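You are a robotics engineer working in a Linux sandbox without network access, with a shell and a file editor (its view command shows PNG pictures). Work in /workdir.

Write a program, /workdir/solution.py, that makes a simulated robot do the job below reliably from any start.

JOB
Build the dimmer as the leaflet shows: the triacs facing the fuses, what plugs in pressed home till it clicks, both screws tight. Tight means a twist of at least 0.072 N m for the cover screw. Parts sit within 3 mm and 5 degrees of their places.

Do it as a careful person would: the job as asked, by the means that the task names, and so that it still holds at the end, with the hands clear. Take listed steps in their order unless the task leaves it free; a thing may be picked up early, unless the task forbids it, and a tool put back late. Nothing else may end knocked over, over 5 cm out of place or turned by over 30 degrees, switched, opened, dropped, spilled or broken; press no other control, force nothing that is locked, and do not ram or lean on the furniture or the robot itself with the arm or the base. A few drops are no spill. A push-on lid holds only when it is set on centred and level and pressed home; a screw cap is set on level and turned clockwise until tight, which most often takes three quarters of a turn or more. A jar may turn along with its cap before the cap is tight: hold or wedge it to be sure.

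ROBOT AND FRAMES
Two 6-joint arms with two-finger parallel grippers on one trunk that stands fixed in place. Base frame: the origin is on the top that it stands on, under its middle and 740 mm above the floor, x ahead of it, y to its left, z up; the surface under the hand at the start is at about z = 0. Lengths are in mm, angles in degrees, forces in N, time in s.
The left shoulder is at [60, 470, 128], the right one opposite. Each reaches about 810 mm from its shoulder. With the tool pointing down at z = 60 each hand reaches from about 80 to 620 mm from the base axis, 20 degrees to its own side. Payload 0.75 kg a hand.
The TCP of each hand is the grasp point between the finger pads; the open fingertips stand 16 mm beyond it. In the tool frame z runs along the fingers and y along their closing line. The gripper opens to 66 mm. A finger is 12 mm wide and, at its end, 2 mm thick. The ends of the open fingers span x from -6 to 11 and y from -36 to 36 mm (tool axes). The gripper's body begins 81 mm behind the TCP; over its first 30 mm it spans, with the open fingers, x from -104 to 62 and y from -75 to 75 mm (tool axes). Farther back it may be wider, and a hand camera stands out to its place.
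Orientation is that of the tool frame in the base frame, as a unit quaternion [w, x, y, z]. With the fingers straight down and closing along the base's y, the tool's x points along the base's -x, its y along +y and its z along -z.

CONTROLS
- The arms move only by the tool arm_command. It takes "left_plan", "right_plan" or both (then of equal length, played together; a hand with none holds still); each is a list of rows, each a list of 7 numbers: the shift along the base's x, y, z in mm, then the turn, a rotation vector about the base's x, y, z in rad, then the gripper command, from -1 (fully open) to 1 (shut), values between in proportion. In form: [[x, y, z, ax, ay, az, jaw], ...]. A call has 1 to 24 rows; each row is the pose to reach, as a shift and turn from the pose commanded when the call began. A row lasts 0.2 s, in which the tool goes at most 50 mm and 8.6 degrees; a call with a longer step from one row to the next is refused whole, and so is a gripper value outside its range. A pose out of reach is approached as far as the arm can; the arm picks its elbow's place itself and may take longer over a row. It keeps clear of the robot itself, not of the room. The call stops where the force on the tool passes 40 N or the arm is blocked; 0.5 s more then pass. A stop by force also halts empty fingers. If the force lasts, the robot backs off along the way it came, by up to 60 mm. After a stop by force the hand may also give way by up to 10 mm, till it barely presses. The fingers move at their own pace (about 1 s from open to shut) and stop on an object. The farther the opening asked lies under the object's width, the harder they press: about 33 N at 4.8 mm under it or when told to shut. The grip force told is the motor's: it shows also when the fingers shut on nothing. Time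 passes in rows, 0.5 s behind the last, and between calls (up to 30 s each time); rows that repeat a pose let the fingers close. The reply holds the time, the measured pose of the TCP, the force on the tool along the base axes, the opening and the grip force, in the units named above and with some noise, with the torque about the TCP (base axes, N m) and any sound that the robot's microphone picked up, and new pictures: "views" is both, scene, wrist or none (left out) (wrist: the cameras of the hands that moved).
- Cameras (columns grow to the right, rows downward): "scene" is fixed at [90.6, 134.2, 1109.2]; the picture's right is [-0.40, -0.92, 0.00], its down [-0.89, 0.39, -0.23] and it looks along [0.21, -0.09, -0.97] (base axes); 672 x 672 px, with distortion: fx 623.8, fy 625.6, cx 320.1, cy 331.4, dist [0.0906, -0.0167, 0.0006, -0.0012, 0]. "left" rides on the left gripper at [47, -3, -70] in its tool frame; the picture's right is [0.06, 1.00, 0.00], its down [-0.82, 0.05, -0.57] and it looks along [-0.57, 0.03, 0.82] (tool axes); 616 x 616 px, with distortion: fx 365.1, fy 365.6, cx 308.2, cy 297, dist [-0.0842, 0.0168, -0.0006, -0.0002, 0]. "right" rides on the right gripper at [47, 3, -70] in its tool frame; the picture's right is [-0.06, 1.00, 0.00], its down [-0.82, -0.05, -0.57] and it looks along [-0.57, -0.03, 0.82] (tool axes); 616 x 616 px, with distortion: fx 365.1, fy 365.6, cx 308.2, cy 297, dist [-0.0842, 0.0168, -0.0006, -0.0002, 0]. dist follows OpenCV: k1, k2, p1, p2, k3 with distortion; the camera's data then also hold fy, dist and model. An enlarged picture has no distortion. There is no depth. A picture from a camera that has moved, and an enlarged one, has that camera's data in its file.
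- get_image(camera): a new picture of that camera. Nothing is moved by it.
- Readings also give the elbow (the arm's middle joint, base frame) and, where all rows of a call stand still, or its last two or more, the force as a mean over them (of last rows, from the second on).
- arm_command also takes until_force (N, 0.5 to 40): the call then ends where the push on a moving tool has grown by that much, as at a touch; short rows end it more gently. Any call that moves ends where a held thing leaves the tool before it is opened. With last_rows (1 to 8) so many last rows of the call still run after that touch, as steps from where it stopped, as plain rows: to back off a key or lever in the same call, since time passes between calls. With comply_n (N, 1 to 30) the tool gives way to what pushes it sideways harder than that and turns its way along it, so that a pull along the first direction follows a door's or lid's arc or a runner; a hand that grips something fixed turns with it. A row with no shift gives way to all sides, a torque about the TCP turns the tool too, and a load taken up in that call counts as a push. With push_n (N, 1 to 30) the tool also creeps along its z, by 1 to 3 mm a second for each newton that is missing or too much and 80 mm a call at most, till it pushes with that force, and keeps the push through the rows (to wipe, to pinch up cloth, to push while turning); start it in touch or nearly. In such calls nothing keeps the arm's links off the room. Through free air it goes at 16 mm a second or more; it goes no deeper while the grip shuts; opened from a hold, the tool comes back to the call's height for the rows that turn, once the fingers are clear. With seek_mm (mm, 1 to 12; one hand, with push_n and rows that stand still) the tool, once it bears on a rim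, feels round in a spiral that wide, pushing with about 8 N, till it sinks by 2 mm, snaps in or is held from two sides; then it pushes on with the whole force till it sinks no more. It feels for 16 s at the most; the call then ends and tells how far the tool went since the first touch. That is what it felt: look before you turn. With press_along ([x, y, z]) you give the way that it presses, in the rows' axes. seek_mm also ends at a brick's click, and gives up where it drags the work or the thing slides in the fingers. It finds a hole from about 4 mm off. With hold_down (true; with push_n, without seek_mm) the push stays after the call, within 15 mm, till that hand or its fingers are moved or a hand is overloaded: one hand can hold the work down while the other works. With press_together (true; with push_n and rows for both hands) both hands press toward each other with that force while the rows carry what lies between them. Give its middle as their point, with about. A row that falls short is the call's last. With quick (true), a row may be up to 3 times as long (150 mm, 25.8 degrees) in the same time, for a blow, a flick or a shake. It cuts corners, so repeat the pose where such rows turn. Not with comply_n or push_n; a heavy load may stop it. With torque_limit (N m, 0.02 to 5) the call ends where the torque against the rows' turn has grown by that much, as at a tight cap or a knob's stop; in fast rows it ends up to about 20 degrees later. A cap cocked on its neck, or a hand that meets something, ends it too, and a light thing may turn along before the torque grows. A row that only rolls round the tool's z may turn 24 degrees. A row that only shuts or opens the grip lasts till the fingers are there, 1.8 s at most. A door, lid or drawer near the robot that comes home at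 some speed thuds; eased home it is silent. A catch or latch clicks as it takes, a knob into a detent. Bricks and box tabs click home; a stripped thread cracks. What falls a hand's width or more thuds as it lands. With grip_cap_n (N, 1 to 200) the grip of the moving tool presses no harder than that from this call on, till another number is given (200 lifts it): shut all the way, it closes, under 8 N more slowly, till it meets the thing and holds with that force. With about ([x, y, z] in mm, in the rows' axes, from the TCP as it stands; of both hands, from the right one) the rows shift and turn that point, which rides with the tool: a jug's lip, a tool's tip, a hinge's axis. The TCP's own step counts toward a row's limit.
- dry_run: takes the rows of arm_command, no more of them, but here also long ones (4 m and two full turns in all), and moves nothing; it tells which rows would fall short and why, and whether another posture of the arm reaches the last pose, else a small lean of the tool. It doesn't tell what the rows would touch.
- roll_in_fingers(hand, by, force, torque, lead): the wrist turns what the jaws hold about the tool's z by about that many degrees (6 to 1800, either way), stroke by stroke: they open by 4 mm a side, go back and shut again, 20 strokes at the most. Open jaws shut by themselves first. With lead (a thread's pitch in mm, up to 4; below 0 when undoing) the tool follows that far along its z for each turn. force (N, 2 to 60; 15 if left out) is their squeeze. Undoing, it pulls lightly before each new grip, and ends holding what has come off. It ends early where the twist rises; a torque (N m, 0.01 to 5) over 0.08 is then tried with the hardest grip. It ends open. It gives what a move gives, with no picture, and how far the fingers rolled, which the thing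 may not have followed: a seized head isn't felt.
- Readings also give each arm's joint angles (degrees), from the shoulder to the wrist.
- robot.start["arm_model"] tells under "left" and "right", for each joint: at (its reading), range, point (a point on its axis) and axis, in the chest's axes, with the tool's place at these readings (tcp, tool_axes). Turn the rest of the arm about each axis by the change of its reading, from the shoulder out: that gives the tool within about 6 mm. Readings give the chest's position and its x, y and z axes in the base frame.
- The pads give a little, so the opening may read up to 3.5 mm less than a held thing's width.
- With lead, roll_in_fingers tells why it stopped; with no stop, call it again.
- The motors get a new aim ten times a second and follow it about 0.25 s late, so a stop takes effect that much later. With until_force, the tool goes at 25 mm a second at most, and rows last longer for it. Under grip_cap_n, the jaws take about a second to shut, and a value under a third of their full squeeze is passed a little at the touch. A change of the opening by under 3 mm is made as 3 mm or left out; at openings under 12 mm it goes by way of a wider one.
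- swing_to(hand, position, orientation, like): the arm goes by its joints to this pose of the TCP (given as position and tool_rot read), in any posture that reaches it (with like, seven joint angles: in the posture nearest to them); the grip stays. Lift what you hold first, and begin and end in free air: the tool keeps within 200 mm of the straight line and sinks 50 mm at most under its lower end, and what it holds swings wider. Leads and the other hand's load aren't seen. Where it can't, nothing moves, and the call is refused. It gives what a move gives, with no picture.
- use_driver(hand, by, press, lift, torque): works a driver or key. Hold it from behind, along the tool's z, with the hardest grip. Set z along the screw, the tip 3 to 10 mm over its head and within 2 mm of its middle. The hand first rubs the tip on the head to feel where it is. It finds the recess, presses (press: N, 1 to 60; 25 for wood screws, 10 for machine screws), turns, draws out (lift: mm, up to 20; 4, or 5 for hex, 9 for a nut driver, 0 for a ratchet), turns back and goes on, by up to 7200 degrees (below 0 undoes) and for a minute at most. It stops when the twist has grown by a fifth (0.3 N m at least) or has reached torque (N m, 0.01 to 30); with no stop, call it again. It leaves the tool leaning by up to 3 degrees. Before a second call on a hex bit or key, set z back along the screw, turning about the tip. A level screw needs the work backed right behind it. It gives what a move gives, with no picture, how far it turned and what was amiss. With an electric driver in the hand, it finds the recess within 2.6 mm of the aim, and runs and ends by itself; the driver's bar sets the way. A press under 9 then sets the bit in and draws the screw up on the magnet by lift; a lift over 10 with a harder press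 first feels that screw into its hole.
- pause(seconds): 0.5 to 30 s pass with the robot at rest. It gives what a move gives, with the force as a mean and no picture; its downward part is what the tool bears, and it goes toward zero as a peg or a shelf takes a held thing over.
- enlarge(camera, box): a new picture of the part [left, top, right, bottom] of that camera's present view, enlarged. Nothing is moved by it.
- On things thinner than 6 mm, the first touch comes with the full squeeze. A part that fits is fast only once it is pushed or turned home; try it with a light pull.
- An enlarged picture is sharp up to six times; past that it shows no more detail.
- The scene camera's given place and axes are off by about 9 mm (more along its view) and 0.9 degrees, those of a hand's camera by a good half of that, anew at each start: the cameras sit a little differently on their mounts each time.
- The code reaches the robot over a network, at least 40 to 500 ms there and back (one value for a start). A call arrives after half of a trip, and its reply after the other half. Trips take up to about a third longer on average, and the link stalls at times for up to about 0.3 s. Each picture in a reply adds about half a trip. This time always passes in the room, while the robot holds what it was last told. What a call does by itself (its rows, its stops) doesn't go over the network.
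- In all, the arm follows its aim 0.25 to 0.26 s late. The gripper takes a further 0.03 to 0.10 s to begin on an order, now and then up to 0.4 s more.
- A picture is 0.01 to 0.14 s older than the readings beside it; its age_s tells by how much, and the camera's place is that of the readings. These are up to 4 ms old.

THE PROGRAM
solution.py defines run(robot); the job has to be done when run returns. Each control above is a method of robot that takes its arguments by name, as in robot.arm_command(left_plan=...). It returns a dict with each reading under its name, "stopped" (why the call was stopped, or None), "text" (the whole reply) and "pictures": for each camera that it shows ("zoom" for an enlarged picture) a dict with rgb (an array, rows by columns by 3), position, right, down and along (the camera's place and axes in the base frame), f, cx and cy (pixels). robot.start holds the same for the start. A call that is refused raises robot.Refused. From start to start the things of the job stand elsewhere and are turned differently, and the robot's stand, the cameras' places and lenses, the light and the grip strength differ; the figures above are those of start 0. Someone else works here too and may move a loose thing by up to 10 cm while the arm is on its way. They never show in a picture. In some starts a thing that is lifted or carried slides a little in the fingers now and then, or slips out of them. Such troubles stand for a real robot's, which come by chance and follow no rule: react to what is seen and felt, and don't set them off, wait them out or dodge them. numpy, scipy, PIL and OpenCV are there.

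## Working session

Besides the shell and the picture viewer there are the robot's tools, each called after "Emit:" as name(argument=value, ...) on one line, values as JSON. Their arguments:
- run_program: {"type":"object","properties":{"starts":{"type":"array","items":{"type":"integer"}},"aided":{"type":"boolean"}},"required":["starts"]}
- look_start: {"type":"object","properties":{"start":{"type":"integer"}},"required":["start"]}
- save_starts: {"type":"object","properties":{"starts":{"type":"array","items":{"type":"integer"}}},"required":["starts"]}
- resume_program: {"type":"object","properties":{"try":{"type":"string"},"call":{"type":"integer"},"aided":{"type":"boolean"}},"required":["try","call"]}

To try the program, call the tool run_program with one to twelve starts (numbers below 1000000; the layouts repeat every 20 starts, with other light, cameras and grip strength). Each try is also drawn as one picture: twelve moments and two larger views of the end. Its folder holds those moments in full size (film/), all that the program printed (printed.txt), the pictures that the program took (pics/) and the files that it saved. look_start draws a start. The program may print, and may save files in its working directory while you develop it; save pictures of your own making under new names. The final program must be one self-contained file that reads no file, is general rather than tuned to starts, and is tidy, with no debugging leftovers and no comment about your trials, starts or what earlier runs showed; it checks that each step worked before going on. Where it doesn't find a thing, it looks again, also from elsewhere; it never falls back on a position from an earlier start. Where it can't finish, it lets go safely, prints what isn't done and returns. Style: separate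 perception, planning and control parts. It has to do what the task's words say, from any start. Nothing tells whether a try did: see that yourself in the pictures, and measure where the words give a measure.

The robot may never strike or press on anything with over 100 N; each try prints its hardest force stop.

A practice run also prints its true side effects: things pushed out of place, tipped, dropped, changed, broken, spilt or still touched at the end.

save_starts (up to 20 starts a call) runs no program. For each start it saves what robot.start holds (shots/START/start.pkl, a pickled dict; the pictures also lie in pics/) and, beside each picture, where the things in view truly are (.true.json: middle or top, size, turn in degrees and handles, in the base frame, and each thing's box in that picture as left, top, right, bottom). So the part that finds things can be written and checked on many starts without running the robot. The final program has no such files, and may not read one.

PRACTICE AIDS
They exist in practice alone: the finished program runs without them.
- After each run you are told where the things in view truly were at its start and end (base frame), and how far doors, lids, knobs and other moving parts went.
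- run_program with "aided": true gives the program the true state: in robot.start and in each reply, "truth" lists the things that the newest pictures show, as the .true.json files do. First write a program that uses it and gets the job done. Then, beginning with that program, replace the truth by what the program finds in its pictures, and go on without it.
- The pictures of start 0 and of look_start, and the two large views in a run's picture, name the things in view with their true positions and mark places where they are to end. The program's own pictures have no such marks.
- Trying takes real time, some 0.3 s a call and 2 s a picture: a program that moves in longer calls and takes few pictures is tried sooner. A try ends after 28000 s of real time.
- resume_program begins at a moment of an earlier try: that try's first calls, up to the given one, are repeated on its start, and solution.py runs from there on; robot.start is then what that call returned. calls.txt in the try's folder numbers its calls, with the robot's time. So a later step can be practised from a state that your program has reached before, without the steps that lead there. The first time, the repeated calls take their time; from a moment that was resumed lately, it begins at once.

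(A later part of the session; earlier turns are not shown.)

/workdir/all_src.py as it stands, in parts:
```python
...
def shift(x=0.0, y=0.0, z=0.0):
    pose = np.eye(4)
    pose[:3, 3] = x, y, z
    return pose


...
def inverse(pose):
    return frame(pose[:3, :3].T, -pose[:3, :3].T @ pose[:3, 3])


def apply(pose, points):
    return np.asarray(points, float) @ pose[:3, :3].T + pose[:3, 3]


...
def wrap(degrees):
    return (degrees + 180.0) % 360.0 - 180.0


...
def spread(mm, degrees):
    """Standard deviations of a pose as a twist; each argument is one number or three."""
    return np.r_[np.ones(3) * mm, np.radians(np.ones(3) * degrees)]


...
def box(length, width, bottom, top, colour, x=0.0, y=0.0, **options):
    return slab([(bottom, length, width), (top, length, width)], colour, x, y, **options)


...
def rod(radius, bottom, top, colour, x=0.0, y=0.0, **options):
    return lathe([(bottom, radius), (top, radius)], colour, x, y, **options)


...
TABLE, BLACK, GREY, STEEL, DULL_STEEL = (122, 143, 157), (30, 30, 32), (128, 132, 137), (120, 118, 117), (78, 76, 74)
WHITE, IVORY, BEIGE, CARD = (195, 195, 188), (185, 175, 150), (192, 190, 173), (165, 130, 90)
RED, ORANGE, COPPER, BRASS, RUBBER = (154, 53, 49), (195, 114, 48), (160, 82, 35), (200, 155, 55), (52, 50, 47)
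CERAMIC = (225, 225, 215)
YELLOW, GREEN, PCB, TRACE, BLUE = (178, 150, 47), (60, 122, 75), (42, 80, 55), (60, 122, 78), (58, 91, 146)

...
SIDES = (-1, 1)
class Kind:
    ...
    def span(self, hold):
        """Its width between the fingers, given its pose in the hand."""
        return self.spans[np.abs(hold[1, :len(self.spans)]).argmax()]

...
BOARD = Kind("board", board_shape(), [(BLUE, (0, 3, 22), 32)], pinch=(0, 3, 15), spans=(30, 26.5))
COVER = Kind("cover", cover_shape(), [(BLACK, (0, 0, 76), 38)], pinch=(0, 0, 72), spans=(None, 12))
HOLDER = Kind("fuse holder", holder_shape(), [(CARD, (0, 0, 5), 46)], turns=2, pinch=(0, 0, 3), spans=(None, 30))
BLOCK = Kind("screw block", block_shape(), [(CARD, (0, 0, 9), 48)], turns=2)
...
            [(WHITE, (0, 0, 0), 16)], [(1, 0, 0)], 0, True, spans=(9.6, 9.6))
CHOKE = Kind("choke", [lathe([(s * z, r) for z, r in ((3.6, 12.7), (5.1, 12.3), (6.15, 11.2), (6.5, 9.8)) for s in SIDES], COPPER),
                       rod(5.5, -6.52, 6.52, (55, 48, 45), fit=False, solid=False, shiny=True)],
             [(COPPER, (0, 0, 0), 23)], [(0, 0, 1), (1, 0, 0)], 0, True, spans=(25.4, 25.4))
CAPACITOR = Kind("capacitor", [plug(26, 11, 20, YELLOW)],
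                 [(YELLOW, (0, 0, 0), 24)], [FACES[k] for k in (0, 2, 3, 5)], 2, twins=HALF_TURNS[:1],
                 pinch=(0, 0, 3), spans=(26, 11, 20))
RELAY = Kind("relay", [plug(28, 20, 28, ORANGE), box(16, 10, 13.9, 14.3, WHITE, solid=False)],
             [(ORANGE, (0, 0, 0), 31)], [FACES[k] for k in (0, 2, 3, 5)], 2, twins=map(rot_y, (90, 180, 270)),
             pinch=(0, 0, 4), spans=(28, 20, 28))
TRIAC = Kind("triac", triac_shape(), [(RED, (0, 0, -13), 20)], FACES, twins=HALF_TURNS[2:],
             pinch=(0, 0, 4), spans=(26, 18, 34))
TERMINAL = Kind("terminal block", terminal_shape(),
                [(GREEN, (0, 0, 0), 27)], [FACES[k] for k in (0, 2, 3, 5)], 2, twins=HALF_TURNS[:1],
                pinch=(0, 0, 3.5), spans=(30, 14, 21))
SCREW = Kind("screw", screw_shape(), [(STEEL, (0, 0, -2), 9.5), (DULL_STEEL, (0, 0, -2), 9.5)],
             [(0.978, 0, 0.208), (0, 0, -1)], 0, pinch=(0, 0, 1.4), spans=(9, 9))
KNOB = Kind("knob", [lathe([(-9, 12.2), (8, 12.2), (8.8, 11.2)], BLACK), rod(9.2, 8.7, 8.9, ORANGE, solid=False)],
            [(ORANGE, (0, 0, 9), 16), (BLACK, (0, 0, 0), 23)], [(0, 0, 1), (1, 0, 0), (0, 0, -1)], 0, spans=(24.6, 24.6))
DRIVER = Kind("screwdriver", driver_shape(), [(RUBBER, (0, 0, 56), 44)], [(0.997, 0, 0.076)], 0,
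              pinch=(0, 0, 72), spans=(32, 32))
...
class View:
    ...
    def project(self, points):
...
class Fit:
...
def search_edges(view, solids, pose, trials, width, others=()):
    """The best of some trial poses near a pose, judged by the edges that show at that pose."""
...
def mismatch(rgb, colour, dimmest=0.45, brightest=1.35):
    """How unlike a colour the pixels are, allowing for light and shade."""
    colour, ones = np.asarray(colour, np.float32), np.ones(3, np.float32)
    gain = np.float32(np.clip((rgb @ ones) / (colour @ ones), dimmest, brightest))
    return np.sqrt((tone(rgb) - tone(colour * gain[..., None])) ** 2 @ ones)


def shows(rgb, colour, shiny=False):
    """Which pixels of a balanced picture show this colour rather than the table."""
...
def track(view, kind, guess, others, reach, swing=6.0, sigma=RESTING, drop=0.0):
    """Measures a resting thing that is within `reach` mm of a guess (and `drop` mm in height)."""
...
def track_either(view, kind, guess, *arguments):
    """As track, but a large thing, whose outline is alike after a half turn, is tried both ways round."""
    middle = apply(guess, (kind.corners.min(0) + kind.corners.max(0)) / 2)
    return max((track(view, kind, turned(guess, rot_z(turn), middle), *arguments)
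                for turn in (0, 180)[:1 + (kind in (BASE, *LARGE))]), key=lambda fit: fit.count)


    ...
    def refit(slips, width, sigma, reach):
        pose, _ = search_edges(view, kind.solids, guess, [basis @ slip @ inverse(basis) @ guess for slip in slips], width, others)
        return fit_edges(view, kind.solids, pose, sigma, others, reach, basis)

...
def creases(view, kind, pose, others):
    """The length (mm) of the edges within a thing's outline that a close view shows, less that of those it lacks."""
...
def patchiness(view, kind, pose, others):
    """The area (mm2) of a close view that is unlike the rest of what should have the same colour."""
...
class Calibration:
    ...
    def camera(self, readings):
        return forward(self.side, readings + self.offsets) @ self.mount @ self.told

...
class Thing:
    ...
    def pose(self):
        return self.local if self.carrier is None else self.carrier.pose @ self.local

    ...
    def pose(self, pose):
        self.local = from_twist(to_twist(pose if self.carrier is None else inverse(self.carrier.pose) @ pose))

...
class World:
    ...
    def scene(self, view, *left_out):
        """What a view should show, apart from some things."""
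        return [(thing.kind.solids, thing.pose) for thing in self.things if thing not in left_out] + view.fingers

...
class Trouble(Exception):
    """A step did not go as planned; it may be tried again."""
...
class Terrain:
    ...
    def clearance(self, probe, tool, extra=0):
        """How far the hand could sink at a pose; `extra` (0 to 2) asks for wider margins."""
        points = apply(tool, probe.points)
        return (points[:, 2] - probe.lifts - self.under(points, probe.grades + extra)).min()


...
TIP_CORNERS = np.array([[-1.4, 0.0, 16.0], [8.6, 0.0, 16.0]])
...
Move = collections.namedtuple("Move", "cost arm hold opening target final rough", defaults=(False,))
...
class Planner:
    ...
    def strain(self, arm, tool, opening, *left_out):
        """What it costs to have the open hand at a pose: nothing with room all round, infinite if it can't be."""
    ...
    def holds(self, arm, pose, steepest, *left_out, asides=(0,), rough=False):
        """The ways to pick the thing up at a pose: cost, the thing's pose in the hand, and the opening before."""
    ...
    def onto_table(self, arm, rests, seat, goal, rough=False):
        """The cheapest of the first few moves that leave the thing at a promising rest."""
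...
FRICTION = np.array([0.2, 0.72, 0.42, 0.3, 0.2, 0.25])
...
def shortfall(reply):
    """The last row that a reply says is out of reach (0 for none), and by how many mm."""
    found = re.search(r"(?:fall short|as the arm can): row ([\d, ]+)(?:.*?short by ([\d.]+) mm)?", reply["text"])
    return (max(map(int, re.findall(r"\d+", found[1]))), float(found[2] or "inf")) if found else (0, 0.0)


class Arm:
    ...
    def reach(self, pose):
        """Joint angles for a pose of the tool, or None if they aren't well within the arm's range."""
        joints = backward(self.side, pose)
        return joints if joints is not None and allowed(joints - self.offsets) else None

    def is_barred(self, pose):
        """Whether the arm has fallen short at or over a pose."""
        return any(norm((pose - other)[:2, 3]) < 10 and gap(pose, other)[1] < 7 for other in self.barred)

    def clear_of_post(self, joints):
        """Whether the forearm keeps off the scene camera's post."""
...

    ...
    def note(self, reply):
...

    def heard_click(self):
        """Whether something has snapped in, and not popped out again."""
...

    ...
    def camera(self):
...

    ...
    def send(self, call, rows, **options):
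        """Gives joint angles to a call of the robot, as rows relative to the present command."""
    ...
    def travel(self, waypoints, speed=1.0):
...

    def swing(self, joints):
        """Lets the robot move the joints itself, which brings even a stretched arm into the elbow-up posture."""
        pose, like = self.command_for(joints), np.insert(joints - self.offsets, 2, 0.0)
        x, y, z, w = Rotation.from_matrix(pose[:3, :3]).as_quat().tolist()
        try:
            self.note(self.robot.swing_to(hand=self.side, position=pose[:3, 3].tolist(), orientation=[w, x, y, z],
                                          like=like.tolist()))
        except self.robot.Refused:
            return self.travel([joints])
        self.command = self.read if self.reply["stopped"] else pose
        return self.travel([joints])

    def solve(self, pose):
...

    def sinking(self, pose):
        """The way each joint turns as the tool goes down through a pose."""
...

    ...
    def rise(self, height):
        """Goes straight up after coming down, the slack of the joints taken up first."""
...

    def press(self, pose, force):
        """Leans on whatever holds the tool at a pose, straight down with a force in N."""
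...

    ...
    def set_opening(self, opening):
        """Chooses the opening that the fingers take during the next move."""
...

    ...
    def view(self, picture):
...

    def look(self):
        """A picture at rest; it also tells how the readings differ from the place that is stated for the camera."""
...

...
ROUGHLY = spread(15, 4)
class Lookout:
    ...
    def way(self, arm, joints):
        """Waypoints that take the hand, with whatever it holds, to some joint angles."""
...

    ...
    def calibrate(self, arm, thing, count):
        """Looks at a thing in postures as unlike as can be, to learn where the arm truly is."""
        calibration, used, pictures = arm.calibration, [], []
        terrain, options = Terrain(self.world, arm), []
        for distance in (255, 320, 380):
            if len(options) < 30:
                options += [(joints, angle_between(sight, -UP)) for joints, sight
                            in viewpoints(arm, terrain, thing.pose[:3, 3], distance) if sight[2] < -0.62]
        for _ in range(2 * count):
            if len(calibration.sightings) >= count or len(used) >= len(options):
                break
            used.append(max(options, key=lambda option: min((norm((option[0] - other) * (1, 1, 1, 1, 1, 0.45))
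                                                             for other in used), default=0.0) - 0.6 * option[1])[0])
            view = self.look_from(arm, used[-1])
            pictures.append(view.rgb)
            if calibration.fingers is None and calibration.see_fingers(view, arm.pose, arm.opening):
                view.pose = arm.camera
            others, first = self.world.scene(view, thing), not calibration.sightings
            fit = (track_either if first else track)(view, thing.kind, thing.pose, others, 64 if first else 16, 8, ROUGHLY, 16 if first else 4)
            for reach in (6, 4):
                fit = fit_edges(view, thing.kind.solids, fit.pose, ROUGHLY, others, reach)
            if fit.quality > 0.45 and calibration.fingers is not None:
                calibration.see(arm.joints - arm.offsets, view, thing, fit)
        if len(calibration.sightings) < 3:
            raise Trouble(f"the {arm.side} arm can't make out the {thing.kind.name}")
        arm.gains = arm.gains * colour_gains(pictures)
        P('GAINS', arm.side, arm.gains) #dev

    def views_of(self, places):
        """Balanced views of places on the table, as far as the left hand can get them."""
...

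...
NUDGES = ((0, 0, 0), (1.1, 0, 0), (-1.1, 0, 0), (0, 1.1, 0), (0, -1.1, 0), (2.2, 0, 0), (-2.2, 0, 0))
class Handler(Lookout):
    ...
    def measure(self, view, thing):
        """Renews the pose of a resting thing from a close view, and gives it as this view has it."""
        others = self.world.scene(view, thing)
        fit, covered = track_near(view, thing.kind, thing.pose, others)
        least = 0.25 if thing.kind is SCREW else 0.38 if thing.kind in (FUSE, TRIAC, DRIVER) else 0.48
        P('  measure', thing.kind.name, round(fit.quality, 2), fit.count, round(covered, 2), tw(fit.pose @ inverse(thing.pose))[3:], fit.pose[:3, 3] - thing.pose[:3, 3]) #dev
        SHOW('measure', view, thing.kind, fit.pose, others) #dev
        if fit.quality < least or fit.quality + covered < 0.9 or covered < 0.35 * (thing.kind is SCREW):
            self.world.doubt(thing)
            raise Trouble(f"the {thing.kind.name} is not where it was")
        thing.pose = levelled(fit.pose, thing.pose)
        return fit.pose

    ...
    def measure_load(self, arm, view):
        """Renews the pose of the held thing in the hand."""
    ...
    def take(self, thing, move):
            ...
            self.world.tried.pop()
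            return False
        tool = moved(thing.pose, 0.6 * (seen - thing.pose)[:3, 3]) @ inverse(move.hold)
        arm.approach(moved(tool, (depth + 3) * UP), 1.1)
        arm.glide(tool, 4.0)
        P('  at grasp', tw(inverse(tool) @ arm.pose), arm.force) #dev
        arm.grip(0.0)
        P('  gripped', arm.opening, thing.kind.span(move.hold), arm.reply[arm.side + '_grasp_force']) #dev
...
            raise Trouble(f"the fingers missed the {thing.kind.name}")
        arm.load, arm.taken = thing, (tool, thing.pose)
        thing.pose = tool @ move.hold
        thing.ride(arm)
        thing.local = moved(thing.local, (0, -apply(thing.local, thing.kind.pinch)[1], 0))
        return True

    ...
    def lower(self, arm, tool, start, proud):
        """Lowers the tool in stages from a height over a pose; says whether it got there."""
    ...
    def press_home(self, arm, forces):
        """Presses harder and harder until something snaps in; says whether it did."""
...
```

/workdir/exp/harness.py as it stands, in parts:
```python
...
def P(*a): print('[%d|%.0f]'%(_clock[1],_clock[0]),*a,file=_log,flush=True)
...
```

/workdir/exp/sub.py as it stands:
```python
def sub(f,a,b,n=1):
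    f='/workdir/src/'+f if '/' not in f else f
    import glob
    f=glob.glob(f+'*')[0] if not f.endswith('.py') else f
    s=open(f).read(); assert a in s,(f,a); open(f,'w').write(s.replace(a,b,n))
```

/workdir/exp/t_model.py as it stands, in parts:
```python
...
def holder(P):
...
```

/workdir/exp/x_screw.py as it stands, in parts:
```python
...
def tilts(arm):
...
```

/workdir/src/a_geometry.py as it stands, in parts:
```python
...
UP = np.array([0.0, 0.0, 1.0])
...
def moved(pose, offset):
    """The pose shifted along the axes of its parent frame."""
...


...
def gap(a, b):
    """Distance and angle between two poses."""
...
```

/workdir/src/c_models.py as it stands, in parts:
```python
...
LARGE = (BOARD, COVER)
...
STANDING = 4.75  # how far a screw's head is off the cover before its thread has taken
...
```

```bash
cd /workdir && cat > exp/e4.py <<'E'
from sub import sub
sub('l_','"""Renews the pose of the held thing in the hand."""','"""Renews the pose of the held thing in the hand; says whether it has slid in the fingers."""')
sub('l_','''            raise Trouble(f"the {thing.kind.name} is not in the hand as it should be")
        thing.pose = fit.pose
''','''            raise Trouble(f"the {thing.kind.name} is not in the hand as it should be")
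        slid, thing.pose = any(np.greater(gap(fit.pose, thing.pose), (2.3, 6))), fit.pose
        return slid
''')
sub('l_','''            view = arm.look()
            self.measure_load(arm, view)
            if thing.kind not in LARGE:
''','''            view = arm.look()
            if self.measure_load(arm, view) and seat.clicks and nudge is NUDGES[0] and seat.regrips < 3:
                seat.regrips += 1
                raise Trouble(f"the {thing.kind.name} has slid too far in the fingers to be pressed in")
            if thing.kind not in LARGE:
''')
sub('c_','''    thing: what is in it; height: for a screw, how far it has still to be turned down.''',
'''    thing: what is in it; regrips: how often that was taken afresh; height: how far a screw has still to go down.''')
sub('c_','self.thing, self.height = None, STANDING','self.thing, self.regrips, self.height = None, 0, STANDING')
sub('l_','''"""Presses harder and harder until something snaps in; says whether it did."""''','''"""Presses harder and harder until something snaps in or gives way; says whether it snapped in."""''')
sub('l_','''            if not arm.heard_click():
                arm.press(stuck, force)''','''            if not arm.heard_click() and stuck[2, 3] - arm.pose[2, 3] < 7:
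                arm.press(stuck, force)''')
sub('l_','''        self.lower(arm, moved(tool, -1.5 * UP), 11, 0)
        self.press_home(arm, (16, 24, 30, 36))
        arm.set_opening(40.0)
        arm.rise(28)
''','''        if not self.lower(arm, moved(tool, -2.5 * UP), 12, 0.7):
            self.press_home(arm, (16, 24, 30, 36))
        arm.rise(28)
        arm.set_opening(40.0)
''')
sub('n_','''            except Trouble as trouble:
''','''            except MISHAPS as trouble:
''')
sub('n_','''                P('TROUBLE', words, trouble) #dev''','''                P('TROUBLE', words, trouble, '' if isinstance(trouble, Trouble) else traceback.format_exc()) #dev''')
sub('n_','''                with contextlib.suppress(Trouble):
                    action(arm)''','''                with contextlib.suppress(*MISHAPS):
                    action(arm)''')
sub('n_','TRIES = 10\n','TRIES = 10\nMISHAPS = (Trouble, ArithmeticError, LookupError, TypeError, ValueError, cv2.error)  # a poor view can upset a fit\n')
E
./py exp/e4.py; cat src/[a-z]_*.py | grep -v '#dev$' | awk 'length>120{n++; print length": "$0} END{print n}' | cut -c1-170; cat src/a_geometry.py; sed -n 1,106p src/b_solids.py; sed -n 76,119p src/c_models.py
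```

```text
121:         self.centres, self.radii = np.array([solid.centre for solid in self]), np.array([solid.radius for solid in self])
126:                    box(13.6, 13.6, 1, 14.2, (45, 85, 65), x, -50), rod(4, 1, 21, STEEL, x, -50), rod(3, 1, 62, STEEL, x, -50),
125:         solids += [box(8, 12.8, top - 1, 70, BLACK, s * 34.75), rod(3.3, top - 0.02, top + 0.02, BLACK, s * 80, solid=False),
121: FUSE = Kind("fuse", [rod(4.8, -10, 10, CERAMIC), *(rod(5, *sorted((s * 10, s * 19)), STEEL, shiny=True) for s in SIDES)],
131: CHOKE = Kind("choke", [lathe([(s * z, r) for z, r in ((3.6, 12.7), (5.1, 12.3), (6.15, 11.2), (6.5, 9.8)) for s in SIDES], COPPER),
121:             [(ORANGE, (0, 0, 9), 16), (BLACK, (0, 0, 0), 23)], [(0, 0, 1), (1, 0, 0), (0, 0, -1)], 0, spans=(24.6, 24.6))
127:         wedge = [(x, y, 16) for x in (-1.4, 8.6) for y in (0, 1.5)] + [(x, y, -36) for x in (-19.8, 19.3) for y in (5.1, 24.2)]
123:         heel = [(x, y, z) for z, xs in ((-33, (-19, 19)), (-42, (-27, 27)), (-65, (-22, 22))) for x in xs for y in (5, 25)]
123:     """Refines a pose on the picture's edges; sigma is its spread along and about the axes of a basis (else the base's)."""
123:     """Gains that undo a camera's colour cast, judged by the table: the bluest of the large plain areas in its pictures."""
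129:     unlike = np.minimum(*(mismatch(rgb, np.add(colour, glare * vivid[..., None] ** 2), dimmest, np.where(dark | shiny, 2.0, 1.5))
123:     pixels = view.project([point + radius * rot_z(angle)[:3, 0] for radius in (10, 13, 16) for angle in range(0, 360, 10)])
121:     """The best of some fits along the line of sight: in a low view, the table's level says little about the distance."""
130:         pose, _ = search_edges(view, kind.solids, guess, [basis @ slip @ inverse(basis) @ guess for slip in slips], width, others)
133:             fit = refit(slips, max(1.5, 0.7 * step * view.scale(guess[:3, 3])), spread((1.5, 0.4, 1.5), (1.5, 5, 1.5)), 4 + 2 * step)
123:     """The pose of a thing if a close view shows it to sit where it is expected, or at some height over that; else None."""
124:                          for guess in (moved(expected, height * UP) for height in heights)), key=lambda pair: pair[0].count)
121:     """How far a screw's head is off the rim of a hole, by a close and slanting view; None if it shows no screw there."""
124:     fits = [fit_edges(view, kind.solids, pose @ twin, spread((3, 3, 2), (0.5, 0.5, 5)), others, 9.0) for twin in kind.twins]
125:     return np.array([creases(view, kind, fit.pose, others) - patchiness(view, kind, fit.pose, others) for fit in fits]), fits
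126:         pose, _ = search_edges(view, shape, tool, [tool @ shift(*offset) for offset in itertools.product(ticks, repeat=3)], 5)
122: STOCK = {BASE: 1, BOARD: 1, COVER: 1, HOLDER: 1, BLOCK: 1, DRIVER: 1, FUSE: 2, CHOKE: 2, CAPACITOR: 2, RELAY: 1, TRIAC: 2,
127:         for kinds in ((BOARD, COVER, HOLDER, BLOCK, DRIVER), (FUSE, CHOKE, CAPACITOR, RELAY, TRIAC, TERMINAL, KNOB), (SCREW,)):
121:         self.layers = np.array([cv2.dilate(heights, cv2.getStructuringElement(cv2.MORPH_ELLIPSE, (2 * r + 1, 2 * r + 1)))
121:     """Postures by which the hand may leave or reach one: ever higher over it, and drawn in to where it swings freely."""
121:     """The nodes after the first on the cheapest way to a goal; asks whether a leg is passable only when that matters."""
127:         closings = [(way, 2.0 * math.ceil(np.abs((corners - pinch) @ way).max()), 2 * np.ptp(corners @ way)) for way in around]
121:             if (joints is not None and terrain.clearance(probe, tool) > 0 and arm.reach(moved(tool, 45 * UP)) is not None
122:                     and terrain.clearance(probe, tool, 2) > -100 and arm.clear_of_post(joints) and not arm.is_barred(tool)
124:                 if strain < math.inf and self.terrain(arm, *left_out or [self.thing]).clearance(self.probe(span), tool) > 0:
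121:                     yield Move(cost + strain + (0.3 if final else 0.1) * lean_of(tool), arm, hold, opening, alike, final)
124:                     move = min(wary.pairings(arm, holds, target, steepest, False), key=lambda move: move.cost, default=None)
125:                 move = self.onto_table(arm, [rest for rest in self.kind.rests if tilts[rest.tobytes()] == level], seat, goal)
121:                     if all(self.strain(arm, moved(holder.pose, share * way) @ inverse(hold), opening, self.thing, holder)
125:         return min(tools, key=lambda tool: min(self.strain(arm, moved(tool, -2 * UP), 0.0, self.thing), 500) + lean_of(tool))
123:                 if (all(each is not None and arm.clear_of_post(each) and arm.far_from_body(each, probe) for each in joints)
122:         holds = [(cost + 150 * hold[2, 2], hold, opening) for cost, hold, opening in self.holds(arm, pose, 55, self.thing)
121:         """The parts of the robot that this arm must keep off: the camera's post, both feet and the other arm, parked."""
130:         rows = [*lead_in, *(self.solve(moved(pose, height * UP)) + 1.3 * FRICTION * self.sinking(pose) for height in (32, 16, 0))]
121:         """Finds the base roughly: by the scene camera, the left arm swung out of its way, or else by the left hand's."""
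121:         for camera, swing in (("scene", 10), ("scene", 80), ("scene", -35), ("left", -45), ("left", -25), ("left", -60)):
143:             fit = (track_either if first else track)(view, thing.kind, thing.pose, others, 64 if first else 16, 8, ROUGHLY, 16 if first else 4)
121:         for look in (lambda: self.views_of([near[:2]]), lambda: self.views_of(ring), self.sweep, lambda: self.sweep(95)):
123:         depth = apply(planned, thing.kind.pinch)[2] + thing.kind.span(move.hold) / 2 - apply(tool, TIP_CORNERS)[:, 2].min()
122:         self.world.things = [thing for thing in self.world.things if thing.kind is not SCREW or not thing.overlaps(screw)]
45
import collections
import contextlib
import copy
import functools
import itertools
import math
import re

import cv2
import numpy as np
from scipy.optimize import least_squares
from scipy.sparse.csgraph import dijkstra
from scipy.spatial import ConvexHull
from scipy.spatial.transform import Rotation


# ======================================================================================
# Geometry: poses are 4x4 matrices, lengths mm, angles degrees unless named otherwise
# ======================================================================================

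UP = np.array([0.0, 0.0, 1.0])


def shift(x=0.0, y=0.0, z=0.0):
    pose = np.eye(4)
    pose[:3, 3] = x, y, z
    return pose


def _turn(i, j, degrees):
    pose = np.eye(4)
    c, s = math.cos(math.radians(degrees)), math.sin(math.radians(degrees))
    pose[i, i], pose[i, j], pose[j, i], pose[j, j] = c, -s, s, c
    return pose


def rot_x(degrees):
    return _turn(1, 2, degrees)


def rot_y(degrees):
    return _turn(2, 0, degrees)


def rot_z(degrees):
    return _turn(0, 1, degrees)


def frame(rotation, position):
    pose = np.eye(4)
    pose[:3, :3], pose[:3, 3] = rotation, position
    return pose


def inverse(pose):
    return frame(pose[:3, :3].T, -pose[:3, :3].T @ pose[:3, 3])


def apply(pose, points):
    return np.asarray(points, float) @ pose[:3, :3].T + pose[:3, 3]


def from_twist(twist):
    """Pose from a shift (mm) and a rotation vector (rad)."""
    return frame(cv2.Rodrigues(np.array(twist[3:], float))[0], twist[:3])


def to_twist(pose):
    return np.r_[pose[:3, 3], Rotation.from_matrix(pose[:3, :3]).as_rotvec()]


def moved(pose, offset):
    """The pose shifted along the axes of its parent frame."""
    return shift(*offset) @ pose


def turned(pose, rotation, pivot):
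    """The pose turned about a point, both given in its parent frame."""
    return shift(*pivot) @ rotation @ shift(*-np.asarray(pivot, float)) @ pose


def blend(a, b, share):
    turn = Rotation.from_matrix(b[:3, :3] @ a[:3, :3].T).as_rotvec()
    return frame(cv2.Rodrigues(turn * share)[0] @ a[:3, :3], a[:3, 3] + share * (b[:3, 3] - a[:3, 3]))


def gap(a, b):
    """Distance and angle between two poses."""
    twist = to_twist(inverse(a) @ b)
    return norm(twist[:3]), math.degrees(norm(twist[3:]))


def norm(vector):
    return float(np.linalg.norm(vector))


def unit(vector):
    return np.asarray(vector, float) / (norm(vector) + 1e-12)


def angle_between(a, b):
    return math.degrees(math.acos(np.clip(unit(a) @ unit(b), -1.0, 1.0)))


def heading(vector):
    return math.degrees(math.atan2(vector[1], vector[0]))


def wrap(degrees):
    return (degrees + 180.0) % 360.0 - 180.0


def aligning(a, b):
    """The smallest rotation that takes direction a to direction b."""
    axis = unit(np.cross(unit(a), unit(b)))
    return from_twist(np.r_[0, 0, 0, axis * math.radians(angle_between(a, b))])


def levelled(pose, like):
    """A pose with its height and tilt taken from another."""
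    turn = heading((pose[:3, :3] @ like[:3, :3].T)[:, 0])
    return frame(rot_z(turn)[:3, :3] @ like[:3, :3], (*pose[:2, 3], like[2, 3]))


def spread(mm, degrees):
    """Standard deviations of a pose as a twist; each argument is one number or three."""
    return np.r_[np.ones(3) * mm, np.radians(np.ones(3) * degrees)]


# ======================================================================================
# Shapes: every thing is a union of coloured convex solids
# ======================================================================================

class Solid:
    """A convex solid with its face planes and edges.

    `fit` says whether its edges are exact enough to measure a pose by, `solid` whether it is an obstacle,
    `shiny` whether it mirrors its surroundings, so that its brightness can't be foreseen.
    """

    def __init__(self, points, colour=(0, 0, 0), fit=True, solid=True, shiny=False):
        self.points = np.asarray(points, float)
        self.colour, self.fit, self.solid, self.shiny = np.array(colour, float), fit, solid, shiny
        hull = ConvexHull(self.points)
        _, first = np.unique(np.round(hull.equations, 5) + 0.0, axis=0, return_index=True)
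        self.planes = hull.equations[first]
        self.centre = (self.points.min(0) + self.points.max(0)) / 2
        self.radius = np.linalg.norm(self.points - self.centre, axis=1).max()
        edges = []
        for i, others in enumerate(hull.neighbors):
            for k, j in enumerate(others):
                a, b = hull.equations[i, :3], hull.equations[j, :3]
                if i < j and a @ b < 1 - 1e-7:
                    p, q = self.points[np.delete(hull.simplices[i], k)]
                    edges.append(np.r_[p, q, a, b, a @ b < 0.82])
        self.edges = np.array(edges)

    def skin(self, spacing):
        """Points about evenly spread over the surface, its corners and edges included."""
        points = []
        for a, b, c in self.points[ConvexHull(self.points).simplices]:
            n = math.ceil(max(norm(b - a), norm(c - a), norm(c - b)) / spacing)
            i, j = np.triu_indices(n + 1)
            points.append(a + (b - a) * (i / n)[:, None] + (c - a) * ((n - j) / n)[:, None])
        points = np.vstack([self.points, *points])
        _, first = np.unique(np.floor(points / (0.8 * spacing)), axis=0, return_index=True)
        return points[np.union1d(first, np.arange(len(self.points)))]


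class Shape(list):
    """The solids of one thing, with their bounding spheres and the edges that a pose may be measured by."""

    def __init__(self, solids):
        super().__init__(solids)
        self.centres, self.radii = np.array([solid.centre for solid in self]), np.array([solid.radius for solid in self])
        self.edges = np.vstack([solid.edges for solid in self if solid.fit])

    def within(self, apex, axis, angle):
        """The solids that may reach into a cone."""
        offsets = self.centres - apex
        distances = np.linalg.norm(offsets, axis=1)
        aside = np.arccos(np.clip(offsets @ axis / distances, -1, 1)) - np.arcsin(np.minimum(self.radii / distances, 1))
        return itertools.compress(self, (aside < angle) | (self.radii > distances))


def slab(levels, colour, x=0.0, y=0.0, **options):
    """A solid of rectangular section; each level is (z, length along x, width along y)."""
    return Solid([(x + i * a / 2, y + j * b / 2, z) for z, a, b in levels for i in (-1, 1) for j in (-1, 1)],
                 colour, **options)


def box(length, width, bottom, top, colour, x=0.0, y=0.0, **options):
    return slab([(bottom, length, width), (top, length, width)], colour, x, y, **options)


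def lathe(levels, colour, x=0.0, y=0.0, sides=24, **options):
    """A solid of revolution about z; each level is (z, radius)."""
    turns = np.arange(sides) * 2 * math.pi / sides
    return Solid([(x + r * math.cos(t), y + r * math.sin(t), z) for z, r in levels for t in turns],
                 colour, **options)


def squarish(levels, colour):
    """A solid whose section is a rounded square, a little flattened along x; each level is (z, half width)."""
    turns = np.arange(16) * math.pi / 8
    section = np.c_[np.cos(turns), np.sin(turns)]
    section *= (0.96, 1.0) / np.linalg.norm(section, 2.6, axis=1, keepdims=True)
    return Solid([(*(r * point), z) for z, r in levels for point in section], colour)


def rod(radius, bottom, top, colour, x=0.0, y=0.0, **options):
    return lathe([(bottom, radius), (top, radius)], colour, x, y, **options)


def stripe(a, b, width, z, colour):
    """A printed line from a to b on a level face."""
    a, b = np.array(a, float), np.array(b, float)
    side = unit([a[1] - b[1], b[0] - a[0]]) * width / 2
    return Solid([(*(p + s * side), z + h) for p in (a, b) for s in (-1, 1) for h in (-0.02, 0.02)],
                 colour, solid=False)


def socket(length, width, bottom, height, colour, x, y):
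    """Four walls with flared lips round an opening."""
    profile = [(0, 0), (1.9, 0), (1.9, height), (1.6, height), (0, height - 2)]
    walls = []
    for s in (-1, 1):
        walls.append([(x + e * (length / 2 + 1.9), y + s * (width / 2 + u), bottom + h)
                      for u, h in profile for e in (-1, 1)])
        walls.append([(x + s * (length / 2 + u), y + e * (width / 2 + 1.9), bottom + h)
                      for u, h in profile for e in (-1, 1)])
    return [Solid(wall, colour) for wall in walls]


        for end in SIDES:
            solids += [box(5.5, 15, 1, 14, STEEL, x + end * 14.5, -22, fit=False),
                       box(1.2, 8, 1, 9.5, STEEL, x + end * 20.2, -22, fit=False)]
    return solids


def cover_shape():
    top = COVER_HEIGHT
    solids = [box(196, 144, 0, top, BEIGE), box(77.5, 12.8, 70, 79.7, BLACK)]
    for s in SIDES:
        solids += [box(8, 12.8, top - 1, 70, BLACK, s * 34.75), rod(3.3, top - 0.02, top + 0.02, BLACK, s * 80, solid=False),
                   rod(5.05, top - 0.02, top + 0.02, BLACK, s * 47, -50, solid=False)]
        solids += [stripe((s * 25.2, y), (s * 68.8, y), 2.05, top, BLACK) for y in 20.1 + 5.54 * np.arange(5)]
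    return solids


def plug(length, width, height, colour, top=None):
    """A block about its middle, chamfered at the foot."""
    foot = -height / 2
    return slab([(foot, length - 2 * CHAMFER, width - 2 * CHAMFER), (foot + CHAMFER, length, width),
                 (-foot if top is None else top, length, width)], colour)


def triac_shape():
    fins = [box(1.5, 12, -9, 17, BLACK, x, 3) for x in np.linspace(-12.25, 12.25, 7)]
    stubs = [box(1.5, 4, -9, 17, BLACK, s * x, -7) for s in SIDES for x in (8.2, 12.25)]
    return [plug(26, 18, 34, RED, -9), box(26, 2.4, -9, 17, BLACK, 0, -4), *fins, *stubs]


def terminal_shape():
    windows = [box(4.8, 0.2, 0.0, 4.8, BLACK, x, s * 7, solid=False) for x in (-9, 0, 9) for s in SIDES]
    screws = [rod(2.3, 10.4, 10.7, STEEL, x, solid=False, shiny=True) for x in (-9, 0, 9)]
    return [plug(30, 14, 21, GREEN), *windows, *screws]


def holder_shape():
    posts = [box(3, 6, 1, 9.3, CARD, s * 22 + e * 7.5, y) for s in SIDES for e in SIDES for y in (-11.8, 11.8)]
    return [box(74, 30, 0, 5.8, CARD), *posts]


def block_shape():
    return [box(70, 30, 0, 10, CARD), *(rod(2.6, 9.98, 10.02, BLACK, s * 20, solid=False) for s in SIDES)]
```

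```bash
cd /workdir && cat src/[a-z]_*.py > /tmp/before.py && cat > exp/e5.py <<'E'
import glob,re
def brk(key,at,indent=None):
    """break the one long line holding key before the text `at`"""
    hits=0
    for f in glob.glob('/workdir/src/[a-z]_*.py'):
        L=open(f).read().split('\n')
        for i,l in enumerate(L):
            if len(l)>120 and key in l and not l.endswith('#dev'):
                k=l.rindex(at); head=l[:k].rstrip(); n=indent
                if n is None:
                    st=[]
                    for j,ch in enumerate(head):
                        if ch in '([{': st.append(j)
                        elif ch in ')]}' and st: st.pop()
                    n=st[-1]+1 if st else len(l)-len(l.lstrip())
                L[i]=head+'\n'+' '*n+l[k:]; hits+=1
        open(f,'w').write('\n'.join(L))
    assert hits==1,(key,hits)
from sub import sub
sub('b_','''        self.centres, self.radii = np.array([solid.centre for solid in self]), np.array([solid.radius for solid in self])''',
'''        self.centres = np.array([solid.centre for solid in self])
        self.radii = np.array([solid.radius for solid in self])''')
brk('box(13.6, 13.6','rod(4, 1')
brk('box(8, 12.8','rod(3.3')
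brk('FUSE = Kind','*(rod(5')
brk('CHOKE = Kind','for s in SIDES]')
brk('(ORANGE, (0, 0, 9)','[(0, 0, 1), (1')
sub('c_','for y in (0, 1.5)] + [(x, y, -36)','for y in (0, 1.5)]\n        wedge += [(x, y, -36)')
brk('heel = [','for x in xs')
sub('e_',"sigma is its spread along and about the axes of a basis (else the base's).","sigma is its spread along and about a basis's axes (else the base's).")
sub('f_',"judged by the table: the bluest of the large plain areas in its pictures.","judged by the table: the bluest large plain area in its pictures.")
sub('f_','''    unlike = np.minimum(*(mismatch(rgb, np.add(colour, glare * vivid[..., None] ** 2), dimmest, np.where(dark | shiny, 2.0, 1.5))''',
'''    brightest = np.where(dark | shiny, 2.0, 1.5)
    unlike = np.minimum(*(mismatch(rgb, np.add(colour, glare * vivid[..., None] ** 2), dimmest, brightest)''')
brk('pixels = view.project([point + radius','for radius in')
sub('f_',"The best of some fits along the line of sight: in a low view, the table's level says little about the distance.","The best of some fits along the line of sight: in a low view the table's level hardly tells the distance.")
sub('f_','''        pose, _ = search_edges(view, kind.solids, guess, [basis @ slip @ inverse(basis) @ guess for slip in slips], width, others)''',
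'''        trials = [basis @ slip @ inverse(basis) @ guess for slip in slips]
        pose, _ = search_edges(view, kind.solids, guess, trials, width, others)''')
brk('fit = refit(slips','spread((1.5')
sub('f_',"The pose of a thing if a close view shows it to sit where it is expected, or at some height over that; else None.","The pose of a thing if a close view shows it where it is expected, or at some height over that; else None.")
brk('for guess in (moved(expected','key=lambda',24)
sub('f_',"by a close and slanting view; None if it shows no screw there.","by a close, slanting view; None if that shows no screw there.")
brk('pose @ twin, spread','for twin in')
sub('f_','''    return np.array([creases(view, kind, fit.pose, others) - patchiness(view, kind, fit.pose, others) for fit in fits]), fits''',
'''    scores = [creases(view, kind, fit.pose, others) - patchiness(view, kind, fit.pose, others) for fit in fits]
    return np.array(scores), fits''')
sub('g_','''        pose, _ = search_edges(view, shape, tool, [tool @ shift(*offset) for offset in itertools.product(ticks, repeat=3)], 5)''',
'''        trials = [tool @ shift(*offset) for offset in itertools.product(ticks, repeat=3)]
        pose, _ = search_edges(view, shape, tool, trials, 5)''')
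sub('h_','''DRIVER: 1, FUSE: 2, CHOKE: 2, CAPACITOR: 2, RELAY: 1, TRIAC: 2,
         TERMINAL''','''DRIVER: 1,
         FUSE: 2, CHOKE: 2, CAPACITOR: 2, RELAY: 1, TRIAC: 2, TERMINAL''')
sub('h_','''        for kinds in ((BOARD, COVER, HOLDER, BLOCK, DRIVER), (FUSE, CHOKE, CAPACITOR, RELAY, TRIAC, TERMINAL, KNOB), (SCREW,)):''',
'''        for kinds in ((BOARD, COVER, HOLDER, BLOCK, DRIVER), (FUSE, CHOKE, CAPACITOR, RELAY, TRIAC, TERMINAL, KNOB),
                      (SCREW,)):''')
sub('i_','(2 * r + 1, 2 * r + 1)))','(2 * r + 1,) * 2))')
sub('i_',"ever higher over it, and drawn in to where it swings freely.","ever higher over it, and drawn in to swing freely.")
sub('i_',"asks whether a leg is passable only when that matters.","asks if a leg is passable only when that matters.")
brk('closings = [(way, 2.0','for way in')
sub('i_','''            if (joints is not None and terrain.clearance(probe, tool) > 0 and arm.reach(moved(tool, 45 * UP)) is not None
                    and terrain.clearance(probe, tool, 2) > -100 and arm.clear_of_post(joints) and not arm.is_barred(tool)''',
'''            if (joints is not None and terrain.clearance(probe, tool) > 0
                    and arm.reach(moved(tool, 45 * UP)) is not None and terrain.clearance(probe, tool, 2) > -100
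                    and arm.clear_of_post(joints) and not arm.is_barred(tool)''')
sub('i_','''                if strain < math.inf and self.terrain(arm, *left_out or [self.thing]).clearance(self.probe(span), tool) > 0:''',
'''                if (strain < math.inf
                        and self.terrain(arm, *left_out or [self.thing]).clearance(self.probe(span), tool) > 0):''')
brk('yield Move(cost + strain','arm, hold, opening')
brk('move = min(wary.pairings','key=lambda')
sub('i_','''                move = self.onto_table(arm, [rest for rest in self.kind.rests if tilts[rest.tobytes()] == level], seat, goal)''',
'''                rests = [rest for rest in self.kind.rests if tilts[rest.tobytes()] == level]
                move = self.onto_table(arm, rests, seat, goal)''')
sub('i_','''                    if all(self.strain(arm, moved(holder.pose, share * way) @ inverse(hold), opening, self.thing, holder)
                           < math.inf for share in (0.5, 1.0)):''','''                    tools = [moved(holder.pose, share * way) @ inverse(hold) for share in (0.5, 1.0)]
                    if all(self.strain(arm, tool, opening, self.thing, holder) < math.inf for tool in tools):''')
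brk('return min(tools, key','key=lambda')
brk('if (all(each is not None','for each in')
brk('holds = [(cost + 150','for cost, hold')
sub('i_','''self.holds(arm, pose, 55, self.thing)
                 if hold[2, 2] < -0.2]''','''self.holds(arm, pose, 55, self.thing) if hold[2, 2] < -0.2]''')
sub('j_',"The parts of the robot that this arm must keep off: the camera's post, both feet and the other arm, parked.","The parts of the robot that this arm keeps off: the camera's post, both feet and the other arm, parked.")
sub('j_','''        rows = [*lead_in, *(self.solve(moved(pose, height * UP)) + 1.3 * FRICTION * self.sinking(pose) for height in (32, 16, 0))]
        return shortfall(self.send(self.robot.dry_run, rows))[0]''','''        descent = [self.solve(moved(pose, height * UP)) + 1.3 * FRICTION * self.sinking(pose) for height in (32, 16, 0)]
        return shortfall(self.send(self.robot.dry_run, [*lead_in, *descent]))[0]''')
sub('k_',"Finds the base roughly: by the scene camera, the left arm swung out of its way, or else by the left hand's.","Finds the base roughly: by the scene camera, the left arm swung out of its way, or else by a hand camera.")
sub('k_','''in (("scene", 10), ("scene", 80), ("scene", -35), ("left", -45), ("left", -25), ("left", -60)):''','''in zip(3 * ["scene"] + 3 * ["left"], (10, 80, -35, -45, -25, -60)):''')
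sub('k_','''            others, first = self.world.scene(view, thing), not calibration.sightings
            fit = (track_either if first else track)(view, thing.kind, thing.pose, others, 64 if first else 16, 8, ROUGHLY, 16 if first else 4)''',
'''            others = self.world.scene(view, thing)
            if calibration.sightings:
                fit = track(view, thing.kind, thing.pose, others, 16, 8, ROUGHLY, 4)
            else:
                fit = track_either(view, thing.kind, thing.pose, others, 64, 8, ROUGHLY, 16)''')
brk('for look in (lambda: self.views_of([near','self.sweep, lambda')
sub('l_','''        depth = apply(planned, thing.kind.pinch)[2] + thing.kind.span(move.hold) / 2 - apply(tool, TIP_CORNERS)[:, 2].min()''',
'''        span = thing.kind.span(move.hold)
        depth = apply(planned, thing.kind.pinch)[2] + span / 2 - apply(tool, TIP_CORNERS)[:, 2].min()''')
sub('l_','-3.6 < arm.opening - thing.kind.span(move.hold) < 2.0','-3.6 < arm.opening - span < 2.0')
brk('self.world.things = [thing for thing in self.world.things if thing.kind is not SCREW','if thing.kind')
sub('a_','''def wrap(degrees):
    return (degrees + 180.0) % 360.0 - 180.0


''','')
sub('a_','import collections\n','''"""Builds the dimmer as its leaflet shows.

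Models:      the parts as unions of convex solids, their seats in the leaflet's order, and the arms' kinematics.
Perception:  finds the parts by their colours, measures them by their edges, and calibrates the arms on the way.
Planning:    chooses grasps, rests on the table for turning a part over, and free ways for the hands.
Control:     picks, fits, presses and screws; every step checks its result and is started afresh if that is wrong.
"""

import collections
''')
sub('j_','''        except self.robot.Refused:
            return self.travel([joints])
        self.command = self.read if self.reply["stopped"] else pose
        return self.travel([joints])
''','''            self.command = self.read if self.reply["stopped"] else pose
        self.travel([joints])
''')
sub('j_','''        try:
            self.note(self.robot.swing_to(''','''        with contextlib.suppress(self.robot.Refused):
            self.note(self.robot.swing_to(''')
sub('c_','''CERAMIC = (225, 225, 215)
YELLOW''','''YELLOW''')
sub('c_','WHITE, IVORY, BEIGE, CARD = (195, 195, 188), ','CERAMIC, WHITE, IVORY, BEIGE, CARD = (225, 225, 215), (195, 195, 188), ')
E
./py exp/e5.py; cat > fin <<'E'
#!/bin/bash
# ./fin [out] -> tidy file
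cd /workdir; out=${1:-solution.py}
for f in src/[a-z]_*.py; do grep -v '#dev$' $f | python3 -c "import sys; print(sys.stdin.read().strip('\n')+'\n\n')"; done | python3 -c "import sys; sys.stdout.write(sys.stdin.read().rstrip('\n')+'\n')" > $out
python3 -m pyflakes $out; python3 -c "import ast;ast.parse(open('$out').read())"; awk 'length>120{print length": "$0}' $out; wc -l $out
E
chmod +x fin; ./fin /tmp/final.py; ./py - <<'E'
import ast,re,collections
s=open('/tmp/final.py').read(); t=ast.parse(s)
names=[n.name for n in ast.walk(t) if isinstance(n,(ast.FunctionDef,ast.ClassDef))]+[x.id for n in t.body if isinstance(n,ast.Assign) for tg in n.targets for x in ast.walk(tg) if isinstance(x,ast.Name)]
names+=[n.attr for n in ast.walk(t) if isinstance(n,ast.Attribute) and isinstance(n.ctx,ast.Store)]
print('used once:',[n for n in set(names) if len(re.findall(r'\b'+n+r'\b',s))<2])
a=ast.parse(open('/tmp/before.py').read()); b=ast.parse(''.join(open(f).read() for f in sorted(__import__('glob').glob('/workdir/src/[a-z]_*.py'))))
import difflib
for l in difflib.unified_diff(ast.unparse(a).split('\n'),ast.unparse(b).split('\n'),n=0,lineterm=''):
    if not l.startswith('@@') and '"""' not in l: print(l[:170])
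E
```

```text
2610 /tmp/final.py
used once: []
--- 
+++ 
+
+Models:      the parts as unions of convex solids, their seats in the leaflet's order, and the arms' kinematics.
+Perception:  finds the parts by their colours, measures them by their edges, and calibrates the arms on the way.
+Planning:    chooses grasps, rests on the table for turning a part over, and free ways for the hands.
+Control:     picks, fits, presses and screws; every step checks its result and is started afresh if that is wrong.
-
-def wrap(degrees):
-    return (degrees + 180.0) % 360.0 - 180.0
-        self.centres, self.radii = (np.array([solid.centre for solid in self]), np.array([solid.radius for solid in self]))
+        self.centres = np.array([solid.centre for solid in self])
+        self.radii = np.array([solid.radius for solid in self])
-WHITE, IVORY, BEIGE, CARD = ((195, 195, 188), (185, 175, 150), (192, 190, 173), (165, 130, 90))
+CERAMIC, WHITE, IVORY, BEIGE, CARD = ((225, 225, 215), (195, 195, 188), (185, 175, 150), (192, 190, 173), (165, 130, 90))
-CERAMIC = (225, 225, 215)
-        wedge = [(x, y, 16) for x in (-1.4, 8.6) for y in (0, 1.5)] + [(x, y, -36) for x in (-19.8, 19.3) for y in (5.1, 24.2)]
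+        wedge = [(x, y, 16) for x in (-1.4, 8.6) for y in (0, 1.5)]
+        wedge += [(x, y, -36) for x in (-19.8, 19.3) for y in (5.1, 24.2)]
-    unlike = np.minimum(*(mismatch(rgb, np.add(colour, glare * vivid[..., None] ** 2), dimmest, np.where(dark | shiny, 2.0, 1.5)) for glare in (0, 18)))
+    brightest = np.where(dark | shiny, 2.0, 1.5)
+    unlike = np.minimum(*(mismatch(rgb, np.add(colour, glare * vivid[..., None] ** 2), dimmest, brightest) for glare in (0, 18)))
-        pose, _ = search_edges(view, kind.solids, guess, [basis @ slip @ inverse(basis) @ guess for slip in slips], width, others)
+        trials = [basis @ slip @ inverse(basis) @ guess for slip in slips]
+        pose, _ = search_edges(view, kind.solids, guess, trials, width, others)
-    return (np.array([creases(view, kind, fit.pose, others) - patchiness(view, kind, fit.pose, others) for fit in fits]), fits)
+    scores = [creases(view, kind, fit.pose, others) - patchiness(view, kind, fit.pose, others) for fit in fits]
+    return (np.array(scores), fits)
-        pose, _ = search_edges(view, shape, tool, [tool @ shift(*offset) for offset in itertools.product(ticks, repeat=3)], 5)
+        trials = [tool @ shift(*offset) for offset in itertools.product(ticks, repeat=3)]
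+        pose, _ = search_edges(view, shape, tool, trials, 5)
-        self.layers = np.array([cv2.dilate(heights, cv2.getStructuringElement(cv2.MORPH_ELLIPSE, (2 * r + 1, 2 * r + 1))) for r in self.MARGINS])
+        self.layers = np.array([cv2.dilate(heights, cv2.getStructuringElement(cv2.MORPH_ELLIPSE, (2 * r + 1,) * 2)) for r in self.MARGINS])
-                move = self.onto_table(arm, [rest for rest in self.kind.rests if tilts[rest.tobytes()] == level], seat, goal)
+                rests = [rest for rest in self.kind.rests if tilts[rest.tobytes()] == level]
+                move = self.onto_table(arm, rests, seat, goal)
-                    if all((self.strain(arm, moved(holder.pose, share * way) @ inverse(hold), opening, self.thing, holder) < math.inf for share in (0.5, 1.0))):
+                    tools = [moved(holder.pose, share * way) @ inverse(hold) for share in (0.5, 1.0)]
+                    if all((self.strain(arm, tool, opening, self.thing, holder) < math.inf for tool in tools)):
-        rows = [*lead_in, *(self.solve(moved(pose, height * UP)) + 1.3 * FRICTION * self.sinking(pose) for height in (32, 16, 0))]
-        return shortfall(self.send(self.robot.dry_run, rows))[0] <= len(lead_in)
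+        descent = [self.solve(moved(pose, height * UP)) + 1.3 * FRICTION * self.sinking(pose) for height in (32, 16, 0)]
+        return shortfall(self.send(self.robot.dry_run, [*lead_in, *descent]))[0] <= len(lead_in)
-        try:
+        with contextlib.suppress(self.robot.Refused):
-        except self.robot.Refused:
-            return self.travel([joints])
-        self.command = self.read if self.reply['stopped'] else pose
-        return self.travel([joints])
+            self.command = self.read if self.reply['stopped'] else pose
+        self.travel([joints])
-        for camera, swing in (('scene', 10), ('scene', 80), ('scene', -35), ('left', -45), ('left', -25), ('left', -60)):
+        for camera, swing in zip(3 * ['scene'] + 3 * ['left'], (10, 80, -35, -45, -25, -60)):
-            others, first = (self.world.scene(view, thing), not calibration.sightings)
-            fit = (track_either if first else track)(view, thing.kind, thing.pose, others, 64 if first else 16, 8, ROUGHLY, 16 if first else 4)
+            others = self.world.scene(view, thing)
+            if calibration.sightings:
+                fit = track(view, thing.kind, thing.pose, others, 16, 8, ROUGHLY, 4)
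+            else:
+                fit = track_either(view, thing.kind, thing.pose, others, 64, 8, ROUGHLY, 16)
-        depth = apply(planned, thing.kind.pinch)[2] + thing.kind.span(move.hold) / 2 - apply(tool, TIP_CORNERS)[:, 2].min()
+        span = thing.kind.span(move.hold)
+        depth = apply(planned, thing.kind.pinch)[2] + span / 2 - apply(tool, TIP_CORNERS)[:, 2].min()
-        if not (arm.opening > 3 if move.rough else -3.6 < arm.opening - thing.kind.span(move.hold) < 2.0):
+        if not (arm.opening > 3 if move.rough else -3.6 < arm.opening - span < 2.0):
python3.13: No module named pyflakes
```

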